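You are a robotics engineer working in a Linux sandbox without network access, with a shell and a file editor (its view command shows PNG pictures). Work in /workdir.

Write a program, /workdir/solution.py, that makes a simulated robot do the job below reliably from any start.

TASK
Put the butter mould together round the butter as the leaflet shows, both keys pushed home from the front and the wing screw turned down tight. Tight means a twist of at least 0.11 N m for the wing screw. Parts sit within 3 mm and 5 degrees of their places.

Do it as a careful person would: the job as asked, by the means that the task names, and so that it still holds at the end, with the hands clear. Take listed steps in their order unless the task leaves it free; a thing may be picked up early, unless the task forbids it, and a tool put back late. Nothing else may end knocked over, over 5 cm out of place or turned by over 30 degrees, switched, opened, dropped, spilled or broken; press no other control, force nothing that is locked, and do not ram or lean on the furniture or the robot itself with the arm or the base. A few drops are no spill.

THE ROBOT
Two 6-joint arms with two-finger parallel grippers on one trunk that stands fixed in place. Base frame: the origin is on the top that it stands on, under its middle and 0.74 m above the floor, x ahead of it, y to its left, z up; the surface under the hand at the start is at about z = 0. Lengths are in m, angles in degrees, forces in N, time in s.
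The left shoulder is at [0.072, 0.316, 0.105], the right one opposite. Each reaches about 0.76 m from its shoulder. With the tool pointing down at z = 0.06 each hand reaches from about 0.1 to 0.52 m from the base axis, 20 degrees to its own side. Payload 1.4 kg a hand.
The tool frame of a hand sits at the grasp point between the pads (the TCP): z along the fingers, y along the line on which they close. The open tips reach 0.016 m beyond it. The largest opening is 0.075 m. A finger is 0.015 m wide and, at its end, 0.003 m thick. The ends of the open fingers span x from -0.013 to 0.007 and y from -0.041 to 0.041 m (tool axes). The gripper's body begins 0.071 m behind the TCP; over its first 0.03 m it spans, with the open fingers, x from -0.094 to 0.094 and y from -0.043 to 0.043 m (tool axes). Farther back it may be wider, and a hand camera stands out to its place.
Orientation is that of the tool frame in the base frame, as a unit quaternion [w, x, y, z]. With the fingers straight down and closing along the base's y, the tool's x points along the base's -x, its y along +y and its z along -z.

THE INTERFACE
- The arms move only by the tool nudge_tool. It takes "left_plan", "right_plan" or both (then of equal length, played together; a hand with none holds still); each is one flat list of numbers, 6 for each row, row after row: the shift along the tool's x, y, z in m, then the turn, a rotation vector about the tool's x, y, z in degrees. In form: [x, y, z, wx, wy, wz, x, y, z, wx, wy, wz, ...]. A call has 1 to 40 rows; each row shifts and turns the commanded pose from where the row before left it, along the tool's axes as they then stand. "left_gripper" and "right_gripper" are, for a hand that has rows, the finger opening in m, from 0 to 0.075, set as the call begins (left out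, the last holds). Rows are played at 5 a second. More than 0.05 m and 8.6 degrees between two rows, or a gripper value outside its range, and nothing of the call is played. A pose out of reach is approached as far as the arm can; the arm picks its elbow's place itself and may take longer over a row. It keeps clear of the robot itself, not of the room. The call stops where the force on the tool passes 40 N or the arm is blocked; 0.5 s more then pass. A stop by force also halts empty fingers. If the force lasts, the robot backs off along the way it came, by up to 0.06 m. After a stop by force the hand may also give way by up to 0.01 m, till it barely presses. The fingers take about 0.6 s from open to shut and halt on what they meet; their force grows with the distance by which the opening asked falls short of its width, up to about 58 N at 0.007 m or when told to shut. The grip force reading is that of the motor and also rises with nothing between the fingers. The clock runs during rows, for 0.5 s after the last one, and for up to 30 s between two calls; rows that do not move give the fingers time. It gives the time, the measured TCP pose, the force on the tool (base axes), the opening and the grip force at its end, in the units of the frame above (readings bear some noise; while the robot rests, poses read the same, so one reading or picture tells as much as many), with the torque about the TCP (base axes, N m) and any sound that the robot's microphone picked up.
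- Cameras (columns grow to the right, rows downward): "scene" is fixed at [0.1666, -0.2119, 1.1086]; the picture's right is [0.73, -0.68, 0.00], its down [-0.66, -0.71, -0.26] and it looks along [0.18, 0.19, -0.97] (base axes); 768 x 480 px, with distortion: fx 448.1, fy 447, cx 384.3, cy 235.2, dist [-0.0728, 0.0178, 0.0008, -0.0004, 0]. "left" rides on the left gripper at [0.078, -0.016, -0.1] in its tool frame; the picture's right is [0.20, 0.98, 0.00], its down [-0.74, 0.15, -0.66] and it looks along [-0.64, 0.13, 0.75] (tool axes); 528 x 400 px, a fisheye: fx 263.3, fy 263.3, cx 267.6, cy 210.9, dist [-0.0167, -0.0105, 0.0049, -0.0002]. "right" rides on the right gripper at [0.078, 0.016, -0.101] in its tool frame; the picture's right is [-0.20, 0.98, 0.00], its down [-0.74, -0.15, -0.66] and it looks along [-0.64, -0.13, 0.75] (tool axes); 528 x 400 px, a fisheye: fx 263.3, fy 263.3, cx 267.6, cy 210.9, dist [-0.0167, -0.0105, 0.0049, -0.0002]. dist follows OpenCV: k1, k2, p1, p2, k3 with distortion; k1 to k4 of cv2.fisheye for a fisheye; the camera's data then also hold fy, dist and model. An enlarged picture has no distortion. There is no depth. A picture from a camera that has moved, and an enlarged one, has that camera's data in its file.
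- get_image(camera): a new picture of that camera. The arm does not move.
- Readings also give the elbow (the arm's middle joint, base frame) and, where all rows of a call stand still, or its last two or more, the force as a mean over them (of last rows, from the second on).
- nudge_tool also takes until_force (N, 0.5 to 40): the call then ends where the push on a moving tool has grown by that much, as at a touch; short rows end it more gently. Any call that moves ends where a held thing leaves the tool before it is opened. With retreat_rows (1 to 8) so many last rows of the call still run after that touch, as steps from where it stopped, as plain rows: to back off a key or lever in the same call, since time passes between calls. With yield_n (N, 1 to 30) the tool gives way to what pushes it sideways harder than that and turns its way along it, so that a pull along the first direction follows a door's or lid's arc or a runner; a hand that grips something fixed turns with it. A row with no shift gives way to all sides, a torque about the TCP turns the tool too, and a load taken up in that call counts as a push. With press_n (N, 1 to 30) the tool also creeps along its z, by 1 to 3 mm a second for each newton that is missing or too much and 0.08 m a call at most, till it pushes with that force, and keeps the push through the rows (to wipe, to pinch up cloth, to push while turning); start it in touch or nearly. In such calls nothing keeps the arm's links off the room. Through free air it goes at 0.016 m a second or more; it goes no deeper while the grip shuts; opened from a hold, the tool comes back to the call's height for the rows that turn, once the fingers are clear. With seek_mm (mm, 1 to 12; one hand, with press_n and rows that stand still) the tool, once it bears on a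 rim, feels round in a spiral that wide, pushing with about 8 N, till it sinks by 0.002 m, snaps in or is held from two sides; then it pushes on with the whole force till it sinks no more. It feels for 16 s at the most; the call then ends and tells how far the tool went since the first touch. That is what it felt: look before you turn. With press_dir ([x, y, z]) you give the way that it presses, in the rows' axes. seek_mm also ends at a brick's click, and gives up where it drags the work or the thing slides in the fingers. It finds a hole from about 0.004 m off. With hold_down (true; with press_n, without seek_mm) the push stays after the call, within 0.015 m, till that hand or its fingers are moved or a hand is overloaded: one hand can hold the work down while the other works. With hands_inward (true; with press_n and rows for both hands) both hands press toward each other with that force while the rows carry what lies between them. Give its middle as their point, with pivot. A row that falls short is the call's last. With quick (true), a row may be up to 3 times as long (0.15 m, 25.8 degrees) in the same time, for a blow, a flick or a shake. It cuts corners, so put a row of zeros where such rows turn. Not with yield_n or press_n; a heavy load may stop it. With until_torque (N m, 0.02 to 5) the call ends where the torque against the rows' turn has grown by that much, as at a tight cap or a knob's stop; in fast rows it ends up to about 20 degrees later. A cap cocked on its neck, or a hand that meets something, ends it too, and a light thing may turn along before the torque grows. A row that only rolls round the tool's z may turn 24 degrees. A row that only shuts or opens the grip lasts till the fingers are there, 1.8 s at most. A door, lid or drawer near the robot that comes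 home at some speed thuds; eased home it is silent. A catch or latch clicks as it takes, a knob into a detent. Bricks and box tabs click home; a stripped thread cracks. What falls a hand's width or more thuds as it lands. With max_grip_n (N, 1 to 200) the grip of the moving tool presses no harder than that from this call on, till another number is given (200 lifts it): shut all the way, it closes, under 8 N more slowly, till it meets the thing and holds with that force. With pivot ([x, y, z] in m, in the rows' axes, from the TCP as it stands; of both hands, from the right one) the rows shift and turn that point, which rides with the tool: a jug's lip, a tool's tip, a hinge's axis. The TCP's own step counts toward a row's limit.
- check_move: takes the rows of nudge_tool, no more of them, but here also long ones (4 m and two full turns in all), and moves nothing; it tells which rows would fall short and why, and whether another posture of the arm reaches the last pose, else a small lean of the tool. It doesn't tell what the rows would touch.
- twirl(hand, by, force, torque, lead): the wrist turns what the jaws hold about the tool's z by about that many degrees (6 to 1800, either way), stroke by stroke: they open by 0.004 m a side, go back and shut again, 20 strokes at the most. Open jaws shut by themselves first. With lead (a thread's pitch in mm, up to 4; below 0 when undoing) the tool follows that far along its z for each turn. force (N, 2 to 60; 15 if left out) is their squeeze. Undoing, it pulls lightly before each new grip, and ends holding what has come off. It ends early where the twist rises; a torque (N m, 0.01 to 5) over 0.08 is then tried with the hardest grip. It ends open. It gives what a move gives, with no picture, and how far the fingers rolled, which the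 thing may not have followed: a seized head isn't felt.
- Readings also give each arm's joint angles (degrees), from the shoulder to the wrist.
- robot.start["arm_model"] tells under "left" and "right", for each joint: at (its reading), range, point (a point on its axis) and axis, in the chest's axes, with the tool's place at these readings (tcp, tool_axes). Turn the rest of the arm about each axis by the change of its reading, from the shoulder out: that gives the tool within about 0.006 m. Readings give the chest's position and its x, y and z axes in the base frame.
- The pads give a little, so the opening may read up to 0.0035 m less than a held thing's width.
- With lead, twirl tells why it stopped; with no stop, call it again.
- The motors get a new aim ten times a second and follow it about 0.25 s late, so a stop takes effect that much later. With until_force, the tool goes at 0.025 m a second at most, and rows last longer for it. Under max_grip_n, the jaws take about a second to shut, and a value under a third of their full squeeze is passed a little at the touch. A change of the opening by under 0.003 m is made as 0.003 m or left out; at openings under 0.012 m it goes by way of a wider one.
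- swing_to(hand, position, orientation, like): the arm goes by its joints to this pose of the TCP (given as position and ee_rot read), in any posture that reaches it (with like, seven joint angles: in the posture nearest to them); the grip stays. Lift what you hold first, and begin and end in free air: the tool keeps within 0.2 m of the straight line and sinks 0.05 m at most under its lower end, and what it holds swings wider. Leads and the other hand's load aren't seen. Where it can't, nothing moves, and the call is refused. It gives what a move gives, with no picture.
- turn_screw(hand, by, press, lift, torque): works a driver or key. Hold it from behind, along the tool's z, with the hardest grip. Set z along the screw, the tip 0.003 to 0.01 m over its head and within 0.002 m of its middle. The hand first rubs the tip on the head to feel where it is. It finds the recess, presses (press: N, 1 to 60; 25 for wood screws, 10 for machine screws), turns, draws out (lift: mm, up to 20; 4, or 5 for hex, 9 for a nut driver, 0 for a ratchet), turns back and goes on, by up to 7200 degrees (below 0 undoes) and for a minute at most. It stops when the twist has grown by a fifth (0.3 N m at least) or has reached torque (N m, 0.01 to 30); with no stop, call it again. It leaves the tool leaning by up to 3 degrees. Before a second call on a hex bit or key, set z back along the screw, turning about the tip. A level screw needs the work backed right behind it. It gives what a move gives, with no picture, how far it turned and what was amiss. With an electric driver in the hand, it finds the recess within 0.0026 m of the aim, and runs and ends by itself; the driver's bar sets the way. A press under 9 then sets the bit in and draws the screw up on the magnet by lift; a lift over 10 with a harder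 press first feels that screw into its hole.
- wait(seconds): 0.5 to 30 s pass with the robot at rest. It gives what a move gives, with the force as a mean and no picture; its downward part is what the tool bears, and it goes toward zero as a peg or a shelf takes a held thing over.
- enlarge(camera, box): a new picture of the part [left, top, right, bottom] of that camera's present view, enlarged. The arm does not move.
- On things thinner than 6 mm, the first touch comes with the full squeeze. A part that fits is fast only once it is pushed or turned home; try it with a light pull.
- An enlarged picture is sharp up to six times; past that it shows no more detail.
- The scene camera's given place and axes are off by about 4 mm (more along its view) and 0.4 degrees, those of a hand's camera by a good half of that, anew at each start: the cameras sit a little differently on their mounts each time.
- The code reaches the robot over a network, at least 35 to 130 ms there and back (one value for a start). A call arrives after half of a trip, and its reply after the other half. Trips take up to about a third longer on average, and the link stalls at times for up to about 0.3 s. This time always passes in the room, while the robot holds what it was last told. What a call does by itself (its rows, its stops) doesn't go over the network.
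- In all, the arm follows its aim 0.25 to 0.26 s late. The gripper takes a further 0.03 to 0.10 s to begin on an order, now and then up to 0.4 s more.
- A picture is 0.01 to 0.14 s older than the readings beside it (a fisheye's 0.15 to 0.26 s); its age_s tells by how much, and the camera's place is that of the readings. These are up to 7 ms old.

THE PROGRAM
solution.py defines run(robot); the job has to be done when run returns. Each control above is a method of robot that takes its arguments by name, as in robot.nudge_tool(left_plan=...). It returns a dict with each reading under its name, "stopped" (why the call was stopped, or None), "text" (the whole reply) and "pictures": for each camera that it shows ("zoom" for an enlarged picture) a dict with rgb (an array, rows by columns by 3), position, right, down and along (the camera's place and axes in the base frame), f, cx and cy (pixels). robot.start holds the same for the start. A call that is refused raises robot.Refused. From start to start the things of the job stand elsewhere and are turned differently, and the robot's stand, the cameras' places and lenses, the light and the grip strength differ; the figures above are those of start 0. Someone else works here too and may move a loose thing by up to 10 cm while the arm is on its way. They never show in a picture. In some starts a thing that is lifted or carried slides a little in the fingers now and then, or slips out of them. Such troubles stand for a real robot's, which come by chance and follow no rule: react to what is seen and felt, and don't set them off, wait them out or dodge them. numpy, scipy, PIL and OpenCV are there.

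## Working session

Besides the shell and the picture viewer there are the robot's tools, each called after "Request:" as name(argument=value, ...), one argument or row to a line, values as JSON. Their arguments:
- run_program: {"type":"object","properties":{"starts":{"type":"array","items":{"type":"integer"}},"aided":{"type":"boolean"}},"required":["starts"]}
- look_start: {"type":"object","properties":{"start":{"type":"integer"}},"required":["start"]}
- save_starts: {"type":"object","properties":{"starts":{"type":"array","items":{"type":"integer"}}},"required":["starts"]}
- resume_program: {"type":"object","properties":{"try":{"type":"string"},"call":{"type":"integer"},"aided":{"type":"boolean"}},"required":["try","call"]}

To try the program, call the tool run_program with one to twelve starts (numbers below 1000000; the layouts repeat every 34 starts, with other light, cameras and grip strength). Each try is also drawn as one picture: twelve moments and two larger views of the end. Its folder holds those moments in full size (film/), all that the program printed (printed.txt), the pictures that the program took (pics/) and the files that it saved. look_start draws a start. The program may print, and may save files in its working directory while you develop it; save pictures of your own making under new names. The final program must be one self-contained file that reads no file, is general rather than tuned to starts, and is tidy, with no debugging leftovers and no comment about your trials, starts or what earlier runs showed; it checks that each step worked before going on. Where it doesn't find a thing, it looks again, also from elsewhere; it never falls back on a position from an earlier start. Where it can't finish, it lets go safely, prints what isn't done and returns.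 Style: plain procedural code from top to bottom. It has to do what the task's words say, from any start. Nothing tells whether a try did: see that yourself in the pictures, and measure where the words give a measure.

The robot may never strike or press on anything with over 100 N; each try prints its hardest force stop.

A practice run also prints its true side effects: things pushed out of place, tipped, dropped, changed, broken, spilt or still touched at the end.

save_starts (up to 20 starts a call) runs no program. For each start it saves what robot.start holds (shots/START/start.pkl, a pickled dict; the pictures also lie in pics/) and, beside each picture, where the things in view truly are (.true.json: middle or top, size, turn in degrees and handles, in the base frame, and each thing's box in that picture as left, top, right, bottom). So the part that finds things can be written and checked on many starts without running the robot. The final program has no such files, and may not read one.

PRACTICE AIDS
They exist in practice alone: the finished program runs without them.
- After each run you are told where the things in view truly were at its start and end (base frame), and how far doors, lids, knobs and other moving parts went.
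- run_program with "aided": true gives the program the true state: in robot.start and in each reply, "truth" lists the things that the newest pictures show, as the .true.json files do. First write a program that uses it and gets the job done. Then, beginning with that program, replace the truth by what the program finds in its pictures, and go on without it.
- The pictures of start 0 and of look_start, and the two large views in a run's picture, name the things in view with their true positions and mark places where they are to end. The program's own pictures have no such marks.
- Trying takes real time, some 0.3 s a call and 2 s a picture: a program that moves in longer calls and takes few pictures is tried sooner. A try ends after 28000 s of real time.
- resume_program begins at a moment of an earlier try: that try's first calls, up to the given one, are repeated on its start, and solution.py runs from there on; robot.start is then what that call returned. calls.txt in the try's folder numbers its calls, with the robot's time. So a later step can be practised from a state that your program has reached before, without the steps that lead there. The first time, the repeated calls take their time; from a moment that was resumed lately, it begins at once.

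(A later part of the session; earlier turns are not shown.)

View /workdir/w/a.png

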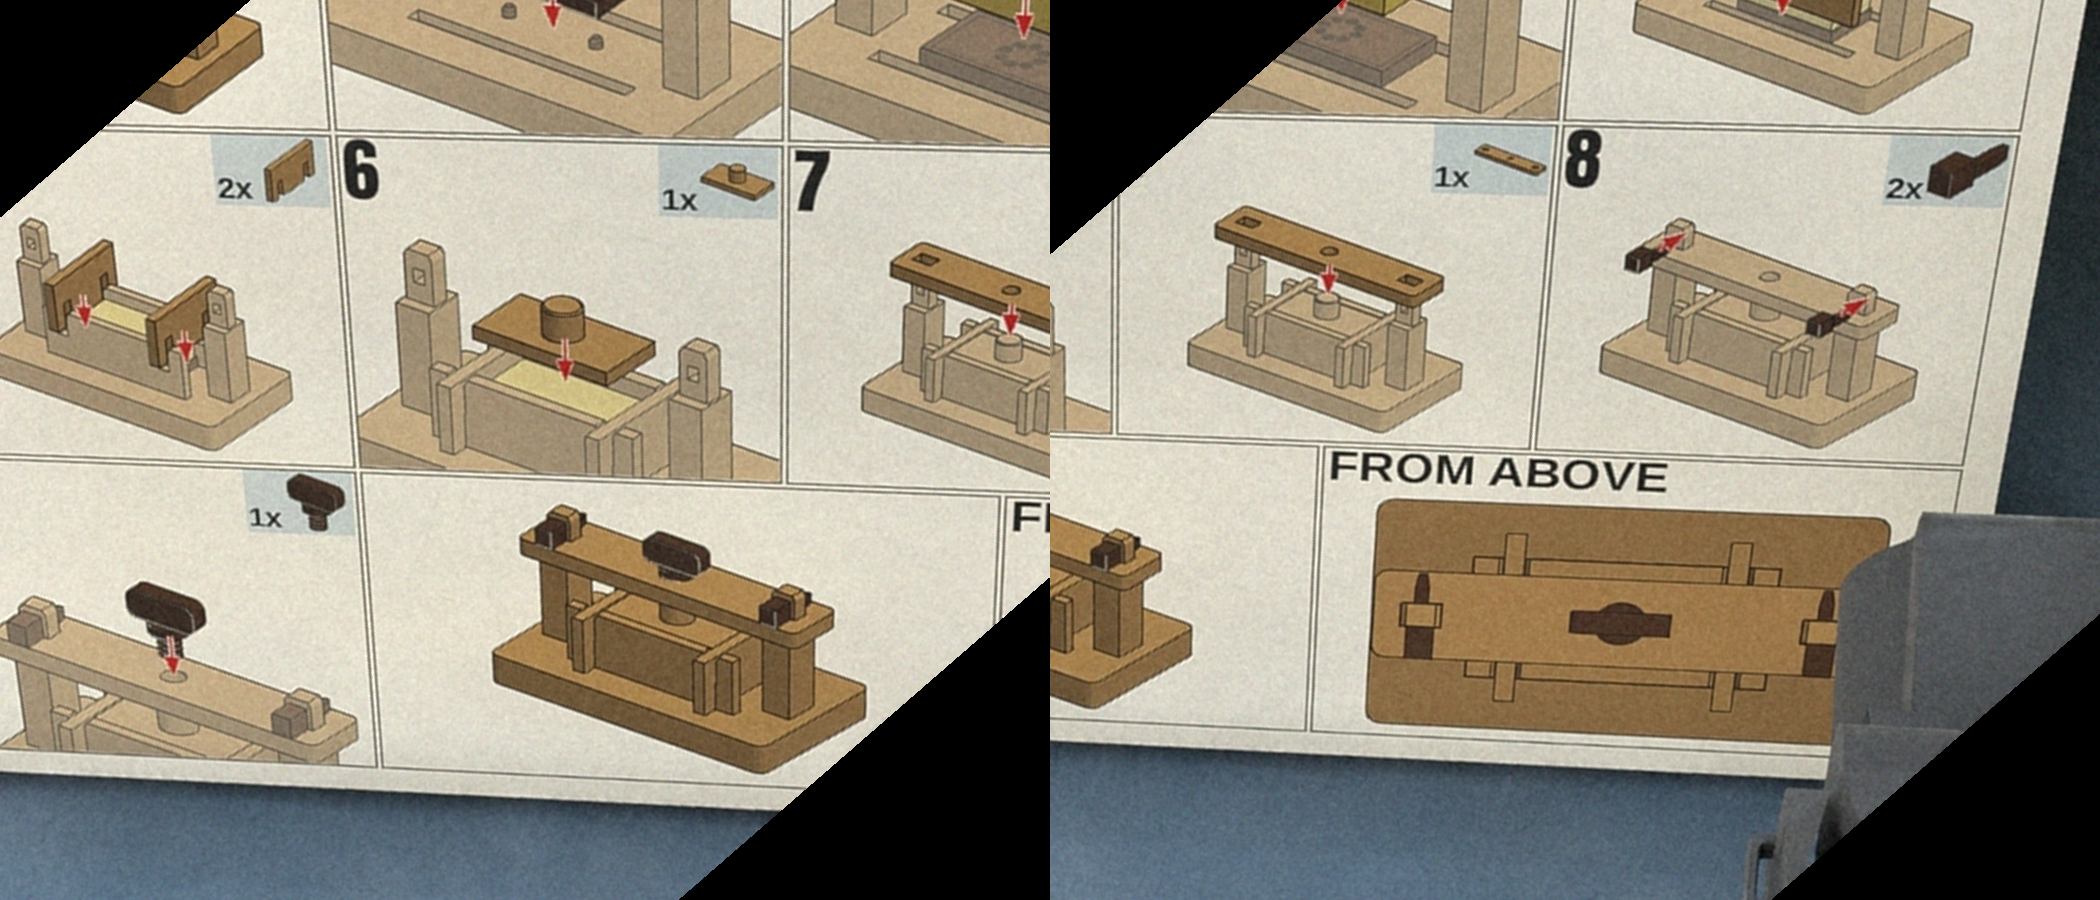

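View /workdir/w/b.png

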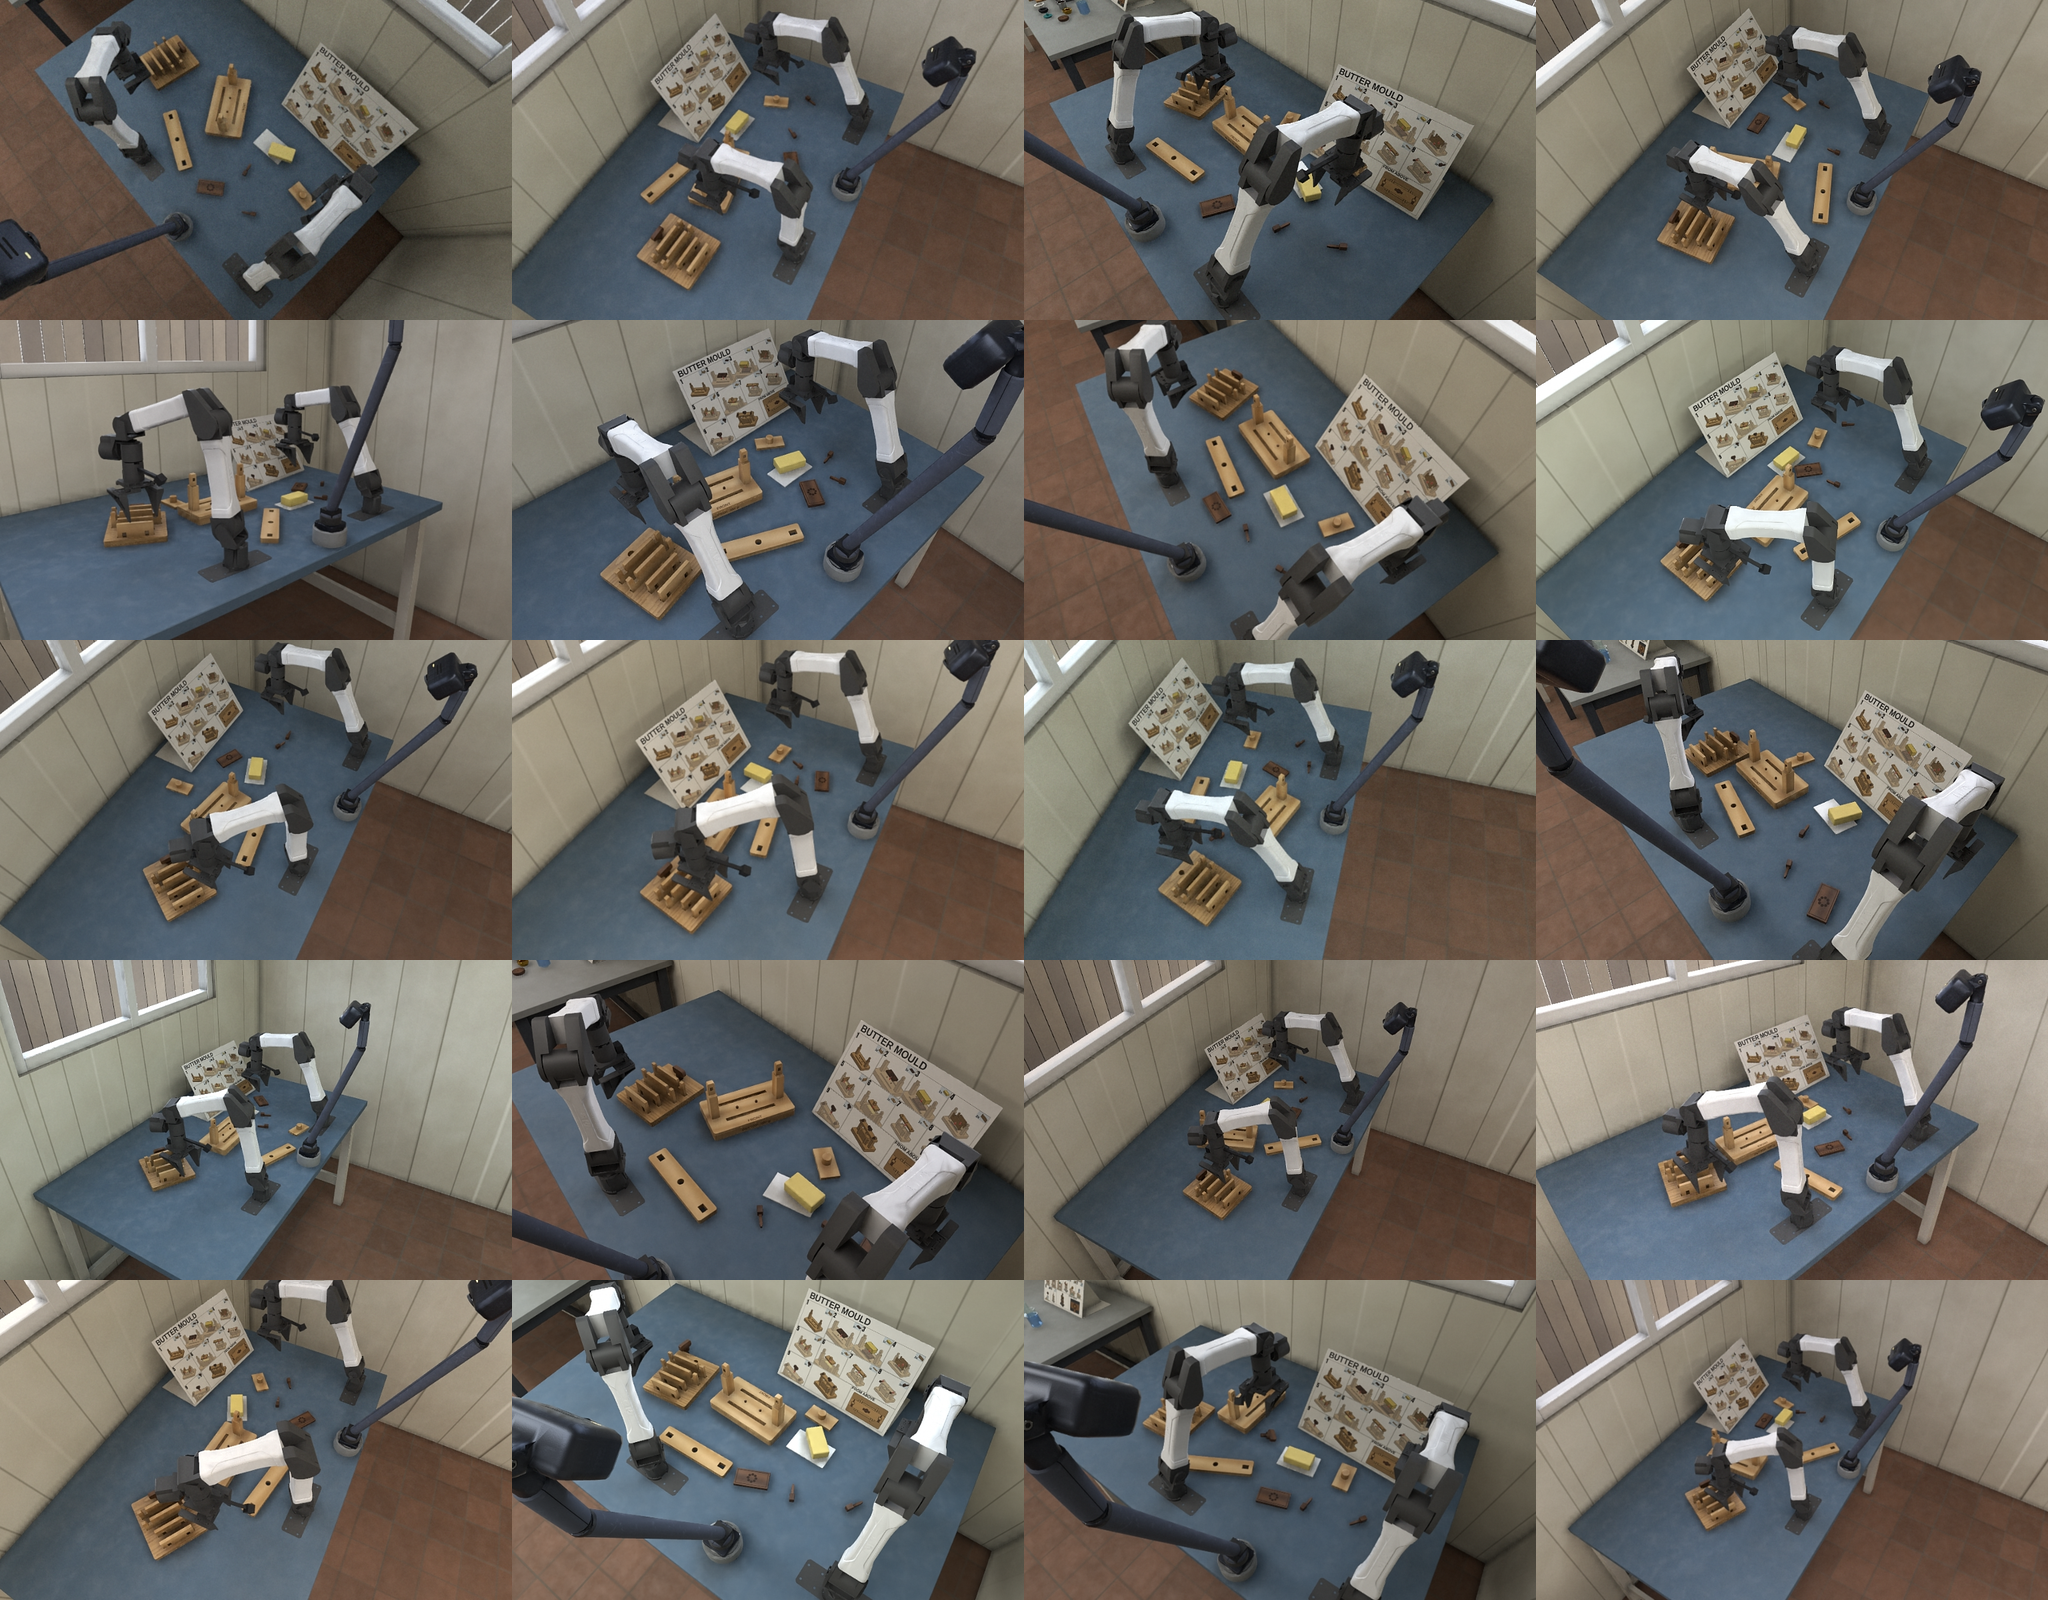

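Request:
save_starts(
  starts=[20,21,22,23],
)

```text
shots/20: start.pkl, pics/000_scene.true.json, pics/000_right.true.json, pics/000_left.true.json
shots/21: start.pkl, pics/000_scene.true.json, pics/000_right.true.json, pics/000_left.true.json
shots/22: start.pkl, pics/000_scene.true.json, pics/000_right.true.json, pics/000_left.true.json
shots/23: start.pkl, pics/000_scene.true.json, pics/000_right.true.json, pics/000_left.true.json
```

```bash
cd /workdir; cat > w/lay.py <<'EOF'
import json,pickle,numpy as np
for i in range(24):
    T={}
    for c in ('scene','left','right'):
        for t in json.load(open(f'shots/{i}/pics/000_{c}.true.json'))['things']:
            T[(t['name'],tuple(t['centre']))]=t
    s=pickle.load(open(f'shots/{i}/start.pkl','rb'))
    ab={'mould base':'M','pattern block':'Pa','block of butter':'Bu','pressing block':'Pr','wooden key':'K','bridge bar':'Br','drying block':'D','leaflet':'L','butter slab':'S'}
    out=[]
    for n in ab:
        for k,t in T.items():
            if k[0]==n: out.append(f"{ab[n]}({t['centre'][0]*1000:.0f},{t['centre'][1]*1000:.0f},{t['yaw']:.0f})")
    p=s['pictures']['scene']
    z=[t['foot_top_z'][0] for t in T.values() if t['name']=='mould base']
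    print(i,' '.join(out),'cam',np.round(p['position'],2),round(p['f']),z, p['rgb'].shape[:2], s['pictures']['left']['f'])
    if i==0: sz={t['name']:t['size'] for t in T.values()}
    for t in T.values():
        if t['size']!=sz[t['name']] or t['tilt']: print('   ',t)
EOF
python3 w/lay.py
```

```text
0 M(442,229,38) Pa(179,32,130) Bu(463,-50,118) Pr(407,-219,86) K(324,-8,-73) K(219,-133,38) Br(205,262,66) D(390,563,-96) L(706,-109,-90) S(458,-5,-85) cam [ 0.17 -0.21  1.11] 448 [0.0] (480, 768) 263.3
1 M(418,166,-81) Pa(217,-8,123) Bu(484,-76,-95) Pr(401,-253,21) K(275,-137,-126) K(276,-322,69) Br(578,242,77) D(397,463,-93) L(670,-143,-90) S(484,-76,-95) cam [-0.07  0.76  1.26] 610 [0.0] (480, 768) 263.3
2 M(439,104,-88) Pa(189,-73,-22) Bu(434,-198,-115) Pr(596,67,26) K(287,-247,-102) K(358,-390,43) Br(182,174,-80) D(419,413,-70) L(661,-263,-82) S(446,-156,-103) cam [-0.03 -0.62  0.83] 508 [0.0] (480, 768) 263.3
3 M(427,103,-163) Pa(514,-143,-89) Bu(339,-143,94) Pr(441,-317,161) K(182,-159,-92) K(318,-362,80) Br(137,28,-69) D(453,367,-84) L(697,-275,-91) S(348,-97,-88) cam [-0.12  0.74  1.29] 610 [0.0] (480, 768) 263.3
4 M(408,111,-89) Pa(409,-298,123) Bu(289,-146,-89) Pr(567,200,-175) K(264,-263,-66) K(383,-414,-148) Br(190,61,-44) D(431,404,-116) L(644,-295,-79) S(289,-146,-89) cam [-0.69  0.87  0.52] 610 [0.0] (480, 768) 263.3
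5 M(406,105,-103) Pa(224,-123,151) Bu(356,-157,72) Pr(482,-185,-122) K(207,-224,-75) K(294,-278,13) Br(196,120,-114) D(316,375,-76) L(668,-204,-87) S(340,-145,-89) cam [-0.26  0.5   0.89] 576 [0.0] (480, 768) 263.3
6 M(423,238,91) Pa(149,122,91) Bu(330,20,-95) Pr(429,-121,167) K(187,-4,162) K(221,-161,-154) Br(238,247,-97) D(389,552,-69) L(631,-56,-92) S(330,20,-95) cam [ 0.08 -0.39  0.95] 509 [0.0] (480, 768) 263.3
7 M(388,151,90) Pa(389,-73,-134) Bu(482,-60,-97) Pr(452,-230,105) K(281,-76,-84) K(392,-367,130) Br(176,122,-109) D(451,434,-92) L(681,-88,-97) S(482,-60,-97) cam [-0.12  0.73  1.21] 610 [0.0] (480, 768) 263.3
8 M(420,253,-99) Pa(524,-11,-115) Bu(393,-4,-68) Pr(623,211,6) K(367,-180,161) K(362,-250,-172) Br(256,266,-81) D(393,542,-120) L(717,-87,-91) S(393,-4,-68) cam [-0.07  0.83  1.2 ] 560 [0.0] (480, 768) 263.3
9 M(443,208,-87) Pa(203,-140,110) Bu(428,-56,175) Pr(411,-209,86) K(287,-100,-165) K(323,-181,-116) Br(286,143,-77) D(385,471,-99) L(647,6,-94) S(408,-27,-99) cam [-0.11  0.9   1.07] 610 [0.0] (480, 768) 263.3
10 M(239,51,71) Pa(268,-186,158) Bu(423,-122,-86) Pr(410,-328,92) K(144,-233,9) K(209,-361,150) Br(522,51,95) D(372,363,-109) L(703,-256,-93) S(423,-122,-86) cam [-0.03  0.84  1.24] 610 [0.0] (480, 768) 263.3
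    {'name': 'wing screw', 'centre': [0.393, 0.168, 0.013], 'size': [0.05, 0.026, 0.054], 'yaw': -19.0, 'tilt': 105, 'foot_top_z': [-0.006, 0.033]}
11 M(370,297,-94) Pa(177,-155,23) Bu(434,10,-22) Pr(520,310,167) K(302,51,-71) K(173,-19,122) Br(195,271,75) D(313,549,-90) L(629,8,-98) S(416,34,-101) cam [-0.15 -0.41  0.8 ] 505 [0.0] (480, 768) 263.3
12 M(399,36,91) Pa(434,-342,-40) Bu(431,-185,-93) Pr(137,-192,77) K(299,-128,-70) K(339,-227,115) Br(142,73,-110) D(480,364,-120) L(639,-249,-94) S(431,-185,-93) cam [-0.52  1.32  1.07] 610 [0.0] (480, 768) 263.3
13 M(477,284,-16) Pa(395,-247,14) Bu(403,-39,-87) Pr(518,-3,58) K(283,-16,145) K(387,-150,-175) Br(189,187,90) D(319,517,-82) L(708,-56,-93) S(387,-17,-69) cam [-0.02 -0.4   0.86] 607 [0.0] (480, 768) 263.3
14 M(464,195,20) Pa(274,-72,-87) Bu(408,-49,-100) Pr(414,-252,-153) K(276,-199,161) K(342,-335,63) Br(190,100,43) D(345,457,-99) L(625,-229,-99) S(408,-49,-100) cam [-0.31  1.2   1.31] 610 [0.0] (480, 768) 263.3
15 M(445,181,-95) Pa(231,5,-111) Bu(405,-85,-90) Pr(509,-141,5) K(237,-100,75) K(354,-224,-106) Br(174,170,-171) D(436,449,-106) L(686,-170,-87) S(405,-85,-90) cam [-0.52  0.85  0.94] 610 [0.0] (480, 768) 263.3
16 M(385,250,-92) Pa(193,-26,-122) Bu(454,31,-61) Pr(434,-139,131) K(319,-73,-162) K(316,-188,34) Br(197,279,-98) D(435,530,-121) L(678,-122,-98) S(454,31,-61) cam [0.05 0.66 0.94] 438 [0.0] (480, 768) 263.3
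17 M(393,189,87) Pa(194,49,-66) Bu(397,-47,44) Pr(495,-8,84) K(222,-70,-63) K(286,-232,-121) Br(171,244,92) D(369,475,-85) L(656,-1,-95) S(380,-37,-91) cam [-0.15 -0.24  0.92] 528 [0.0] (480, 768) 263.3
18 M(497,334,-2) Pa(214,36,109) Bu(377,47,-80) Pr(405,-109,-173) K(255,-58,-96) K(289,-211,54) Br(204,261,118) D(293,525,-87) L(585,-83,-94) S(377,47,-80) cam [-0.17 -0.25  0.85] 472 [0.0] (480, 768) 263.3
    {'name': 'wing screw', 'centre': [0.405, 0.195, 0.013], 'size': [0.05, 0.026, 0.054], 'yaw': 47.0, 'tilt': 105, 'foot_top_z': [-0.006, 0.033]}
19 M(461,206,5) Pa(495,-71,-85) Bu(415,-130,90) Pr(479,-233,171) K(369,-219,121) K(250,-235,-178) Br(177,6,53) D(401,443,-115) L(709,-110,-85) S(406,-81,-93) cam [-0.36  1.12  1.4 ] 610 [0.0] (480, 768) 263.3
20 M(446,222,177) Pa(195,210,129) Bu(272,-99,167) Pr(412,-120,-144) K(157,-196,-128) K(267,-260,95) Br(337,44,172) D(412,451,-114) L(593,-121,-89) S(291,-97,-95) cam [-0.29  0.81  1.14] 610 [0.0] (480, 768) 263.3
21 M(425,203,179) Pa(190,315,-120) Bu(405,15,-90) Pr(532,65,-144) K(336,-151,103) Br(561,374,178) D(353,548,-107) L(716,-63,-89) S(405,15,-90) cam [ 0.24 -0.58  0.76] 510 [0.0] (480, 768) 263.3
22 M(517,242,1) Pa(187,233,-52) Bu(396,-98,-87) Pr(539,63,92) K(262,-31,132) K(220,-166,83) Br(245,90,-166) D(312,429,-89) L(708,-159,-90) S(396,-98,-87) cam [-0.28 -0.62  1.14] 610 [0.0] (480, 768) 263.3
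    {'name': 'wing screw', 'centre': [0.442, 0.103, 0.013], 'size': [0.05, 0.026, 0.054], 'yaw': 110.0, 'tilt': 105, 'foot_top_z': [-0.006, 0.033], 'box': [531, 121, 555, 167]}
23 M(426,-151,89) Pa(99,-449,-149) Bu(333,-378,-88) Pr(458,-493,-5) K(231,-484,-64) K(290,-561,-64) Br(218,-133,-136) D(363,120,-83) L(658,-345,-81) S(333,-378,-88) cam [-0.09 -0.89  1.22] 610 [0.0] (480, 768) 263.3
```

```bash
cd /workdir
cat > solution.py <<'EOF'
import time
import numpy as np
from scipy.spatial.transform import Rotation as Rot
def run(robot):
    def show(tag, r, t0):
        q = r['left_ee_rot']
        print(tag, 'wall %.2f' % (time.time()-t0), 't', r['t'], r['left_position'], q, r['left_joint angles'], r['left_wrist_force'], r['stopped'], list(r.get('pictures', {}).keys()))
    t0 = time.time(); r = robot.nudge_tool(left_plan=[0,0,-0.02,0,0,0]*5); show('up', r, t0)
    print(r['text']); print(r.keys(), type(r['pictures']), dir(robot))
    for i in range(3):
        t0 = time.time(); r = robot.nudge_tool(left_plan=[0]*6); show('zero', r, t0)
    for ax in range(3):
        for sg in (1,-1):
            for i in range(8):
                row = [0]*6; row[ax] = sg*0.001
                t0 = time.time(); r = robot.nudge_tool(left_plan=row); show('ax%d %d' % (ax, sg), r, t0)
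    t0 = time.time(); r = robot.get_image(camera='left'); print(time.time()-t0, r.keys(), r['text'])
    t0 = time.time(); r = robot.enlarge(camera='left', box=[100,50,400,300]); print(time.time()-t0, r.keys(), r['text'], {a: b for a, b in r['pictures']['zoom'].items() if a != 'rgb'}, r['pictures']['zoom']['rgb'].shape)
    t0 = time.time(); r = robot.enlarge(camera='left', box=[0,0,528,400]); print(time.time()-t0, r['text'], {a: b for a, b in r['pictures']['zoom'].items() if a != 'rgb'})
    t0 = time.time(); r = robot.enlarge(camera='left', box=[400,0,528,100]); print(time.time()-t0, r['text'], {a: b for a, b in r['pictures']['zoom'].items() if a != 'rgb'})
    t0 = time.time(); r = robot.wait(seconds=1); show('wait', r, t0)
    print(robot.check_move(left_plan=[0.3,0,0,0,0,0]))
    t0 = time.time(); r = robot.swing_to(hand='left', position=[0.3,0.3,0.3], orientation=[0,0,1,0]); show('swing', r, t0); print(r['text'])
    t0 = time.time(); r = robot.nudge_tool(left_plan=[0]*6); show('zero', r, t0)
    t0 = time.time(); r = robot.nudge_tool(left_plan=[0]*240); show('zero40', r, t0)
EOF
```

```text
(no output)
```

Request:
run_program(
  starts=[0],
  aided=true,
)

```text
start 0: the program crashed; ended at 41 s after 59 calls; force stops 0; side effects: none; picture: runs/004_start0/film.png
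truly, at the start (base frame, m): mould base middle [0.442, 0.229, 0.078], turned 38.0 degrees; pattern block middle [0.179, 0.032, 0.006], turned 130.0 degrees; block of butter middle [0.463, -0.05, 0.021], turned 118.0 degrees; pressing block middle [0.407, -0.219, 0.017], turned 86.0 degrees; long side middle [0.389, 0.564, 0.037], turned -96.0 degrees; end board middle [0.309, 0.572, 0.033], turned -96.0 degrees; wooden key middle [0.324, -0.008, 0.009], turned -73.0 degrees; long side middle [0.428, 0.559, 0.037], turned -96.0 degrees; end board middle [0.349, 0.568, 0.033], turned -96.0 degrees; wooden key middle [0.219, -0.133, 0.009], turned 38.0 degrees; bridge bar middle [0.205, 0.262, 0.008], turned 66.0 degrees; wing screw middle [0.47, 0.554, 0.032], turned -96.0 degrees; drying block middle [0.39, 0.563, 0.01], turned -96.0 degrees; butter slab middle [0.458, -0.005, 0.003], turned -85.0 degrees; leaflet middle [0.706, -0.109, 0.133], turned -90.0 degrees
truly, at the end (base frame, m): mould base middle [0.442, 0.229, 0.078], turned 38.0 degrees; pattern block middle [0.179, 0.032, 0.006], turned 130.0 degrees; block of butter middle [0.463, -0.05, 0.021], turned 118.0 degrees; pressing block middle [0.407, -0.219, 0.017], turned 86.0 degrees; long side middle [0.389, 0.564, 0.037], turned -96.0 degrees; end board middle [0.309, 0.572, 0.033], turned -96.0 degrees; wooden key middle [0.324, -0.008, 0.009], turned -73.0 degrees; long side middle [0.428, 0.559, 0.037], turned -96.0 degrees; end board middle [0.349, 0.568, 0.033], turned -96.0 degrees; wooden key middle [0.219, -0.133, 0.009], turned 38.0 degrees; bridge bar middle [0.205, 0.262, 0.008], turned 66.0 degrees; wing screw middle [0.47, 0.554, 0.032], turned -96.0 degrees; drying block middle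 [0.39, 0.563, 0.01], turned -96.0 degrees; butter slab middle [0.458, -0.005, 0.003], turned -85.0 degrees; leaflet middle [0.706, -0.109, 0.133], turned -90.0 degrees
_z': [0.005, 0.037]}, {'name': 'pressing block', 'centre': [0.407, -0.219, 0.017], 'size': [0.098, 0.052, 0.034], 'yaw': 86.0, 'tilt': 0, 'foot_top_z': [0.0, 0.034]}, {'name': 'long side', 'centre': [0.389, 0.564, 0.037], 'size': [0.15, 0.01, 0.064], 'yaw': -96.0, 'tilt': 0, 'foot_top_z': [0.005, 0.069]}, {'name': 'end board', 'centre': [0.309, 0.572, 0.033], 'size': [0.104, 0.01, 0.056], 'yaw': -96.0, 'tilt': 0, 'foot_top_z': [0.005, 0.061]}, {'name': 'wooden key', 'centre': [0.324, -0.008, 0.009], 'size': [0.014, 0.053, 0.018], 'yaw': -73.0, 'tilt': 0, 'foot_top_z': [0.0, 0.018]}, {'name': 'long side', 'centre': [0.428, 0.559, 0.037], 'size': [0.15, 0.01, 0.064], 'yaw': -96.0, 'tilt': 0, 'foot_top_z': [0.005, 0.069]}, {'name': 'end board', 'centre': [0.349, 0.568, 0.033], 'size': [0.104, 0.01, 0.056], 'yaw': -96.0, 'tilt': 0, 'foot_top_z': [0.005, 0.061]}, {'name': 'wooden key', 'centre': [0.219, -0.133, 0.009], 'size': [0.014, 0.053, 0.018], 'yaw': 38.0, 'tilt': 0, 'foot_top_z': [0.0, 0.018]}, {'name': 'bridge bar', 'centre': [0.205, 0.262, 0.008], 'size': [0.248, 0.054, 0.016], 'yaw': 66.0, 'tilt': 0, 'foot_top_z': [0.0, 0.016]}, {'name': 'wing screw', 'centre': [0.47, 0.554, 0.032], 'size': [0.05, 0.026, 0.054], 'yaw': -96.0, 'tilt': 0, 'foot_top_z': [0.005, 0.059]}, {'name': 'drying block', 'centre': [0.39, 0.563, 0.01], 'size': [0.18, 0.207, 0.019], 'yaw': -96.0, 'tilt': 0, 'foot_top_z': [0.0, 0.019]}, {'name': 'butter slab', 'centre': [0.458, -0.005, 0.003], 'size': [0.13, 0.08, 0.005], 'yaw': -85.0, 'tilt': 0, 'foot_top_z': [0.0, 0.005]}, {'name': 'leaflet', 'centre': [0.706, -0.109, 0.133], 'size':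 [0.42, 0.193, 0.265], 'yaw': -90.0, 'tilt': 0, 'foot_top_z': [0.0, 0.265]}], 'pictures': {}}
Traceback (most recent call last):
  File "solution.py", line 23, in run
    t0 = time.time(); r = robot.swing_to(hand='left', position=[0.3,0.3,0.3], orientation=[0,0,1,0]); show('swing', r, t0); print(r['text'])
                          ~~~~~~~~~~~~~~^^^^^^^^^^^^^^^^^^^^^^^^^^^^^^^^^^^^^^^^^^^^^^^^^^^^^^^^^^^^
Refused: it found no way there; nothing moved
```

```bash
cd /workdir; cat runs/002*/printed.txt | cut -c1-900; ls runs/002*/pics | wc -l
```

```text
0cat: 'runs/002*/printed.txt': No such file or directory
ls: cannot access 'runs/002*/pics': No such file or directory
```

```bash
cd /workdir; cat runs/004*/printed.txt | cut -c1-420 | sed 's/None \[.*//' ; ls runs/004*/pics | wc -l
```

```text
up wall 0.90 t 1.4 [0.1951, 0.5261, 0.1769] [-0.002, -0.006, 1.0, 0.0] [-51.5, 4.8, 0.0, 87.8, 87.5, 90.2, -50.9] [-3.0, -3.7, -4.4] 
t: 1.4
left_position: [0.1951, 0.5261, 0.1769]
left_ee_rot: [-0.002, -0.006, 1.0, 0.0]
left_wrist_force: [-3.0, -3.7, -4.4]
left_wrist_torque: [0.07, -0.02, 0.02]
left_finger_gap: 0.075
left_gripper_force: 0.0
left_joint angles: [-51.5, 4.8, 0.0, 87.8, 87.5, 90.2, -50.9]
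left_elbow: [0.0862, 0.3331, 0.3679]
left hand out of reach, approached as far as the arm can: row 4 (row 4: joint 4 at its end (1 is at the shoulder); short by 0.014 m and 0.0 degrees)
right_position: [0.3975, -0.2954, 0.1192]
right_ee_rot: [-0.015, -0.001, 1.0, 0.004]
right_wrist_force: [-0.2, 0.5, -0.1]
right_wrist_torque: [-0.02, 0.02, -0.02]
right_finger_gap: 0.075
right_gripper_force: 0.1
right_joint angles: [0.5, 26.3, 0.0, 73.7, 81.7, 89.6, 0.4]
right_elbow: [0.197, -0.2991, 0.3421]
left joints allow a turn about the tool's z of: [60.0, -180.0]
chest position: [0.0001, -0.0001, 0.1049]
chest axes: [[1.0, 0.0, 0.0], [0.0, 1.0, 0.0], [0.0, 0.0, 1.0]]
dict_keys(['stopped', 'text', 't', 'left_position', 'left_ee_rot', 'left_wrist_force', 'left_wrist_torque', 'left_finger_gap', 'left_gripper_force', 'left_joint angles', 'left_elbow', 'left hand out of reach, approached as far as the arm can', 'right_position', 'right_ee_rot', 'right_wrist_force', 'right_wrist_torque', 'right_finger_gap', 'right_gripper_force', 'right_joint angles', 'right_elbow', "left joints allow 
zero wall 0.46 t 2.1 [0.1953, 0.5261, 0.1769] [-0.002, -0.006, 1.0, 0.001] [-51.5, 4.8, 0.0, 87.8, 87.5, 90.2, -50.9] [-2.2, -3.1, -2.6] 
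zero wall 0.47 t 2.9 [0.1953, 0.5262, 0.1769] [-0.002, -0.006, 1.0, 0.001] [-51.5, 4.8, 0.0, 87.8, 87.5, 90.2, -50.9] [-1.9, -2.7, -2.7] 
zero wall 0.47 t 3.6 [0.1953, 0.5262, 0.177] [-0.002, -0.006, 1.0, 0.001] [-51.5, 4.8, 0.0, 87.8, 87.5, 90.2, -50.9] [-1.7, -3.9, -3.3] 
ax0 1 wall 0.44 t 4.3 [0.1951, 0.5262, 0.177] [-0.002, -0.006, 1.0, 0.001] [-51.6, 4.8, 0.0, 87.8, 87.5, 90.2, -50.9] [-1.0, -1.3, -0.9] 
ax0 1 wall 0.46 t 5.1 [0.1949, 0.5264, 0.1771] [-0.002, -0.006, 1.0, 0.001] [-51.6, 4.7, 0.0, 87.8, 87.5, 90.2, -50.9] [0.2, -0.6, -0.9] 
ax0 1 wall 0.78 t 5.8 [0.1944, 0.5271, 0.1768] [-0.002, -0.006, 1.0, 0.001] [-51.8, 4.7, 0.0, 87.9, 87.5, 90.2, -51.1] [2.6, 2.8, 1.2] 
ax0 1 wall 0.50 t 6.6 [0.194, 0.5266, 0.1768] [-0.002, -0.006, 1.0, 0.0] [-51.8, 4.7, 0.0, 87.9, 87.5, 90.2, -51.1] [2.6, 1.6, 1.9] 
ax0 1 wall 0.51 t 7.3 [0.1934, 0.5259, 0.1769] [-0.002, -0.006, 1.0, 0.0] [-51.8, 4.5, 0.0, 88.1, 87.5, 90.2, -51.1] [4.7, 5.1, 3.8] 
ax0 1 wall 0.54 t 8.1 [0.1924, 0.5265, 0.1771] [-0.002, -0.006, 1.0, 0.0] [-52.0, 4.5, 0.0, 88.1, 87.5, 90.2, -51.3] [2.9, 3.2, 3.4] 
ax0 1 wall 0.53 t 8.8 [0.1906, 0.526, 0.1769] [-0.003, -0.006, 1.0, 0.0] [-52.3, 4.2, 0.0, 88.5, 87.5, 90.2, -51.5] [3.6, 2.0, 2.9] 
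ax0 1 wall 0.51 t 9.6 [0.1893, 0.5263, 0.1767] [-0.003, -0.007, 1.0, 0.0] [-52.5, 4.1, 0.0, 88.6, 87.5, 90.2, -51.7] [3.4, 2.5, 3.3] 
ax0 -1 wall 0.48 t 10.3 [0.1893, 0.5264, 0.1767] [-0.003, -0.006, 1.0, 0.0] [-52.5, 4.1, 0.0, 88.6, 87.5, 90.2, -51.7] [1.2, -1.1, 1.3] 
ax0 -1 wall 0.72 t 11.1 [0.1898, 0.5251, 0.1771] [-0.003, -0.005, 1.0, -0.001] [-52.3, 4.1, 0.0, 88.6, 87.7, 90.2, -51.7] [-1.1, -1.3, -2.8] 
ax0 -1 wall 0.48 t 11.8 [0.1899, 0.5255, 0.177] [-0.003, -0.005, 1.0, -0.001] [-52.3, 4.1, 0.0, 88.6, 87.6, 90.2, -51.7] [-0.2, 0.9, 0.0] 
ax0 -1 wall 0.50 t 12.6 [0.1902, 0.5252, 0.177] [-0.003, -0.004, 1.0, -0.001] [-52.2, 4.1, 0.0, 88.6, 87.6, 90.2, -51.7] [0.4, -0.6, -0.3] 
ax0 -1 wall 0.49 t 13.3 [0.1902, 0.5252, 0.177] [-0.003, -0.004, 1.0, -0.001] [-52.2, 4.1, 0.0, 88.6, 87.6, 90.2, -51.7] [-0.3, -0.6, -0.9] 
ax0 -1 wall 0.51 t 14.1 [0.1902, 0.5248, 0.1772] [-0.003, -0.004, 1.0, -0.002] [-52.1, 4.1, 0.0, 88.5, 87.7, 90.2, -51.6] [-3.4, -2.6, -4.1] 
ax0 -1 wall 0.52 t 14.8 [0.1906, 0.5251, 0.1769] [-0.003, -0.004, 1.0, -0.001] [-52.1, 4.1, 0.0, 88.5, 87.7, 90.2, -51.7] [-2.4, -2.0, -2.7] 
ax0 -1 wall 0.57 t 15.6 [0.1914, 0.5244, 0.1771] [-0.003, -0.003, 1.0, -0.001] [-51.9, 4.1, 0.0, 88.5, 87.7, 90.2, -51.5] [-2.4, -1.6, -2.5] 
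ax1 1 wall 0.77 t 16.3 [0.192, 0.5251, 0.1773] [-0.002, -0.003, 1.0, -0.001] [-51.9, 4.3, 0.0, 88.3, 87.7, 90.2, -51.5] [-2.6, -3.1, -1.8] 
ax1 1 wall 0.49 t 17.1 [0.1919, 0.5254, 0.1776] [-0.002, -0.004, 1.0, 0.0] [-52.0, 4.3, 0.0, 88.2, 87.7, 90.2, -51.5] [-2.8, -2.7, -3.0] 
ax1 1 wall 0.50 t 17.8 [0.1917, 0.5259, 0.1767] [-0.004, -0.005, 1.0, -0.002] [-52.1, 4.5, 0.0, 88.2, 87.7, 90.2, -51.6] [-0.1, -1.7, -1.0] 
ax1 1 wall 0.49 t 18.6 [0.1924, 0.5273, 0.1774] [-0.003, -0.005, 1.0, 0.0] [-52.2, 4.7, 0.0, 87.8, 87.7, 90.2, -51.6] [-2.0, -4.7, -3.8] 
ax1 1 wall 0.51 t 19.3 [0.1925, 0.5282, 0.1767] [-0.003, -0.005, 1.0, -0.001] [-52.2, 4.9, 0.0, 87.7, 87.7, 90.2, -51.6] [-2.5, -3.8, -3.6] 
ax1 1 wall 0.51 t 20.0 [0.1925, 0.5283, 0.177] [-0.003, -0.005, 1.0, 0.0] [-52.2, 4.9, 0.0, 87.7, 87.7, 90.2, -51.6] [-1.1, -3.2, -3.2] 
ax1 1 wall 0.48 t 20.8 [0.1935, 0.5294, 0.1776] [-0.002, -0.006, 1.0, 0.001] [-52.2, 5.1, 0.0, 87.3, 87.7, 90.2, -51.6] [-1.7, -3.3, -2.3] 
ax1 1 wall 0.76 t 21.5 [0.1937, 0.5305, 0.177] [-0.003, -0.006, 1.0, 0.0] [-52.3, 5.4, 0.0, 87.1, 87.7, 90.2, -51.6] [-1.4, -4.1, -3.3] 
ax1 -1 wall 0.50 t 22.3 [0.1937, 0.5304, 0.1771] [-0.003, -0.006, 1.0, 0.0] [-52.3, 5.4, 0.0, 87.1, 87.7, 90.2, -51.6] [-1.2, -2.5, -2.9] 
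ax1 -1 wall 0.49 t 23.0 [0.1937, 0.5304, 0.1771] [-0.003, -0.006, 1.0, 0.0] [-52.3, 5.4, 0.0, 87.1, 87.7, 90.2, -51.6] [-1.0, -2.5, -2.0] 
ax1 -1 wall 0.54 t 23.8 [0.1941, 0.5302, 0.177] [-0.002, -0.005, 1.0, 0.0] [-52.2, 5.3, 0.0, 87.1, 87.6, 90.2, -51.6] [1.0, 1.5, 1.3] 
ax1 -1 wall 0.52 t 24.5 [0.194, 0.5301, 0.177] [-0.002, -0.005, 1.0, 0.0] [-52.2, 5.3, 0.0, 87.1, 87.7, 90.2, -51.6] [1.8, 1.4, 1.5] 
ax1 -1 wall 0.50 t 25.3 [0.1946, 0.5295, 0.1772] [-0.003, -0.004, 1.0, 0.0] [-52.0, 5.3, 0.0, 87.1, 87.7, 90.2, -51.6] [0.3, 2.4, 0.2] 
ax1 -1 wall 0.53 t 26.0 [0.1947, 0.5286, 0.1762] [-0.004, -0.003, 1.0, -0.001] [-51.9, 5.3, 0.0, 87.4, 87.7, 90.2, -51.5] [1.8, 3.3, 1.9] 
ax1 -1 wall 0.71 t 26.8 [0.1949, 0.528, 0.1767] [-0.004, -0.003, 1.0, -0.001] [-51.8, 5.2, 0.0, 87.4, 87.7, 90.2, -51.4] [1.8, 3.6, 1.0] 
ax1 -1 wall 0.49 t 27.5 [0.1953, 0.5275, 0.1766] [-0.003, -0.003, 1.0, -0.001] [-51.7, 5.1, 0.0, 87.5, 87.7, 90.2, -51.3] [1.9, 3.9, 1.9] 
ax2 1 wall 0.49 t 28.3 [0.1952, 0.5275, 0.1766] [-0.003, -0.003, 1.0, -0.001] [-51.7, 5.1, 0.0, 87.5, 87.7, 90.2, -51.3] [2.0, 3.6, 2.2] 
ax2 1 wall 0.48 t 29.0 [0.1946, 0.526, 0.1752] [-0.004, -0.004, 1.0, -0.004] [-51.6, 5.0, 0.0, 88.1, 87.6, 90.2, -51.2] [2.9, 4.8, 4.3] 
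ax2 1 wall 0.50 t 29.8 [0.1946, 0.5258, 0.1752] [-0.005, -0.004, 1.0, -0.004] [-51.6, 5.0, 0.0, 88.1, 87.6, 90.2, -51.2] [1.7, 3.3, 3.0] 
ax2 1 wall 0.49 t 30.5 [0.1945, 0.5257, 0.1741] [-0.005, -0.004, 1.0, -0.004] [-51.6, 5.0, 0.0, 88.3, 87.4, 90.2, -51.2] [2.9, 3.4, 3.4] 
ax2 1 wall 0.51 t 31.3 [0.194, 0.5256, 0.1719] [-0.006, -0.003, 1.0, -0.004] [-51.7, 5.0, 0.0, 88.8, 87.1, 90.2, -51.2] [2.4, 3.9, 2.6] 
ax2 1 wall 0.77 t 32.0 [0.1947, 0.5259, 0.1712] [-0.005, -0.003, 1.0, -0.004] [-51.6, 5.0, 0.0, 89.0, 86.8, 90.2, -51.2] [1.9, 3.8, 2.5] 
ax2 1 wall 0.47 t 32.8 [0.1944, 0.5254, 0.1706] [-0.005, -0.003, 1.0, -0.004] [-51.6, 4.8, 0.0, 89.2, 86.7, 90.2, -51.2] [2.4, 3.8, 3.3] 
ax2 1 wall 0.51 t 33.5 [0.1945, 0.5255, 0.1701] [-0.005, -0.003, 1.0, -0.003] [-51.6, 4.8, 0.0, 89.5, 86.4, 90.2, -51.2] [3.6, 4.6, 5.1] 
ax2 -1 wall 0.52 t 34.2 [0.1941, 0.5257, 0.1701] [-0.005, -0.004, 1.0, -0.003] [-51.7, 4.8, 0.0, 89.5, 86.5, 90.2, -51.2] [1.7, 2.3, 1.4] 
ax2 -1 wall 0.48 t 35.0 [0.1943, 0.5254, 0.1702] [-0.005, -0.003, 1.0, -0.004] [-51.6, 4.8, 0.0, 89.5, 86.5, 90.2, -51.2] [0.9, 2.3, 1.9] 
ax2 -1 wall 0.51 t 35.7 [0.194, 0.5254, 0.1702] [-0.005, -0.003, 1.0, -0.004] [-51.7, 4.8, 0.0, 89.4, 86.6, 90.2, -51.2] [0.9, 1.7, 0.2] 
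ax2 -1 wall 0.51 t 36.5 [0.1939, 0.525, 0.1704] [-0.006, -0.003, 1.0, -0.005] [-51.6, 4.8, 0.0, 89.4, 86.7, 90.2, -51.2] [-1.2, -0.7, -2.4] 
ax2 -1 wall 0.69 t 37.2 [0.1935, 0.5249, 0.1707] [-0.006, -0.003, 1.0, -0.005] [-51.6, 4.8, 0.0, 89.3, 86.9, 90.2, -51.2] [-1.5, -0.2, -3.4] 
ax2 -1 wall 0.49 t 38.0 [0.1931, 0.5247, 0.1709] [-0.007, -0.004, 1.0, -0.006] [-51.7, 4.8, 0.0, 89.3, 87.0, 90.2, -51.2] [-0.9, -0.9, -1.3] 
ax2 -1 wall 0.53 t 38.7 [0.1938, 0.5249, 0.1729] [-0.006, -0.004, 1.0, -0.004] [-51.6, 4.8, 0.0, 88.8, 87.3, 90.2, -51.2] [-0.6, -0.6, -3.1] 
ax2 -1 wall 0.46 t 39.5 [0.1934, 0.5246, 0.1738] [-0.006, -0.004, 1.0, -0.005] [-51.6, 4.8, 0.0, 88.6, 87.5, 90.2, -51.2] [-1.1, -1.9, -2.5] 
0.5713703632354736 dict_keys(['stopped', 'text', 'taken', 'truth', 'pictures']) taken
0.4434475898742676 dict_keys(['stopped', 'text', '1.28 times; it has an f, cx and cy of its own', 'truth', 'pictures']) 1.28 times; it has an f, cx and cy of its own {'position': array([0.1173, 0.5094, 0.2756]), 'right': array([-0.2103,  0.9776, -0.0052]), 'down': array([0.746 , 0.1639, 0.6455]), 'along': array([ 0.6318,  0.1318, -0.7639]), 'f': 337.7, 'cx': 305.8, 'cy': 339.9, 'age_s': 0.236} (528, 528, 3)
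0.41541147232055664 0.47 times; it has an f, cx and cy of its own {'position': array([0.1173, 0.5094, 0.2756]), 'right': array([-0.2103,  0.9776, -0.0052]), 'down': array([0.746 , 0.1639, 0.6455]), 'along': array([ 0.6318,  0.1318, -0.7639]), 'f': 123.1, 'cx': 263.8, 'cy': 263.8, 'age_s': 0.219}
0.4005696773529053 1.22 times; it has an f, cx and cy of its own {'position': array([0.1173, 0.5094, 0.2756]), 'right': array([-0.2103,  0.9776, -0.0052]), 'down': array([0.746 , 0.1639, 0.6455]), 'along': array([ 0.6318,  0.1318, -0.7638]), 'f': 321.1, 'cx': -160.8, 'cy': 688.5, 'age_s': 0.225}
wait wall 0.99 t 41.2 [0.1934, 0.5247, 0.1739] [-0.006, -0.004, 1.0, -0.004] [-51.6, 4.8, 0.0, 88.6, 87.5, 90.2, -51.2] [-1.3, -1.0, -1.8] 
{'stopped': None, 'text': 'every row is in reach', 'every row is in reach': '', 'truth': [{'name': 'mould base', 'centre': [0.442, 0.229, 0.078], 'size': [0.25, 0.14, 0.156], 'yaw': 38.0, 'tilt': 0, 'foot_top_z': [0.0, 0.157]}, {'name': 'pattern block', 'centre': [0.179, 0.032, 0.006], 'size': [0.098, 0.052, 0.012], 'yaw': 130.0, 'tilt': 0, 'foot_top_z': [0.0, 0.012]}, {'name': 'block of butter', 'centre': [0.463, -0
Traceback (most recent call last):
  File "solution.py", line 23, in run
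    t0 = time.time(); r = robot.swing_to(hand='left', position=[0.3,0.3,0.3], orientation=[0,0,1,0]); show('swing', r, t0); print(r['text'])
                          ~~~~~~~~~~~~~~^^^^^^^^^^^^^^^^^^^^^^^^^^^^^^^^^^^^^^^^^^^^^^^^^^^^^^^^^^^^
Refused: it found no way there; nothing moved
14
```

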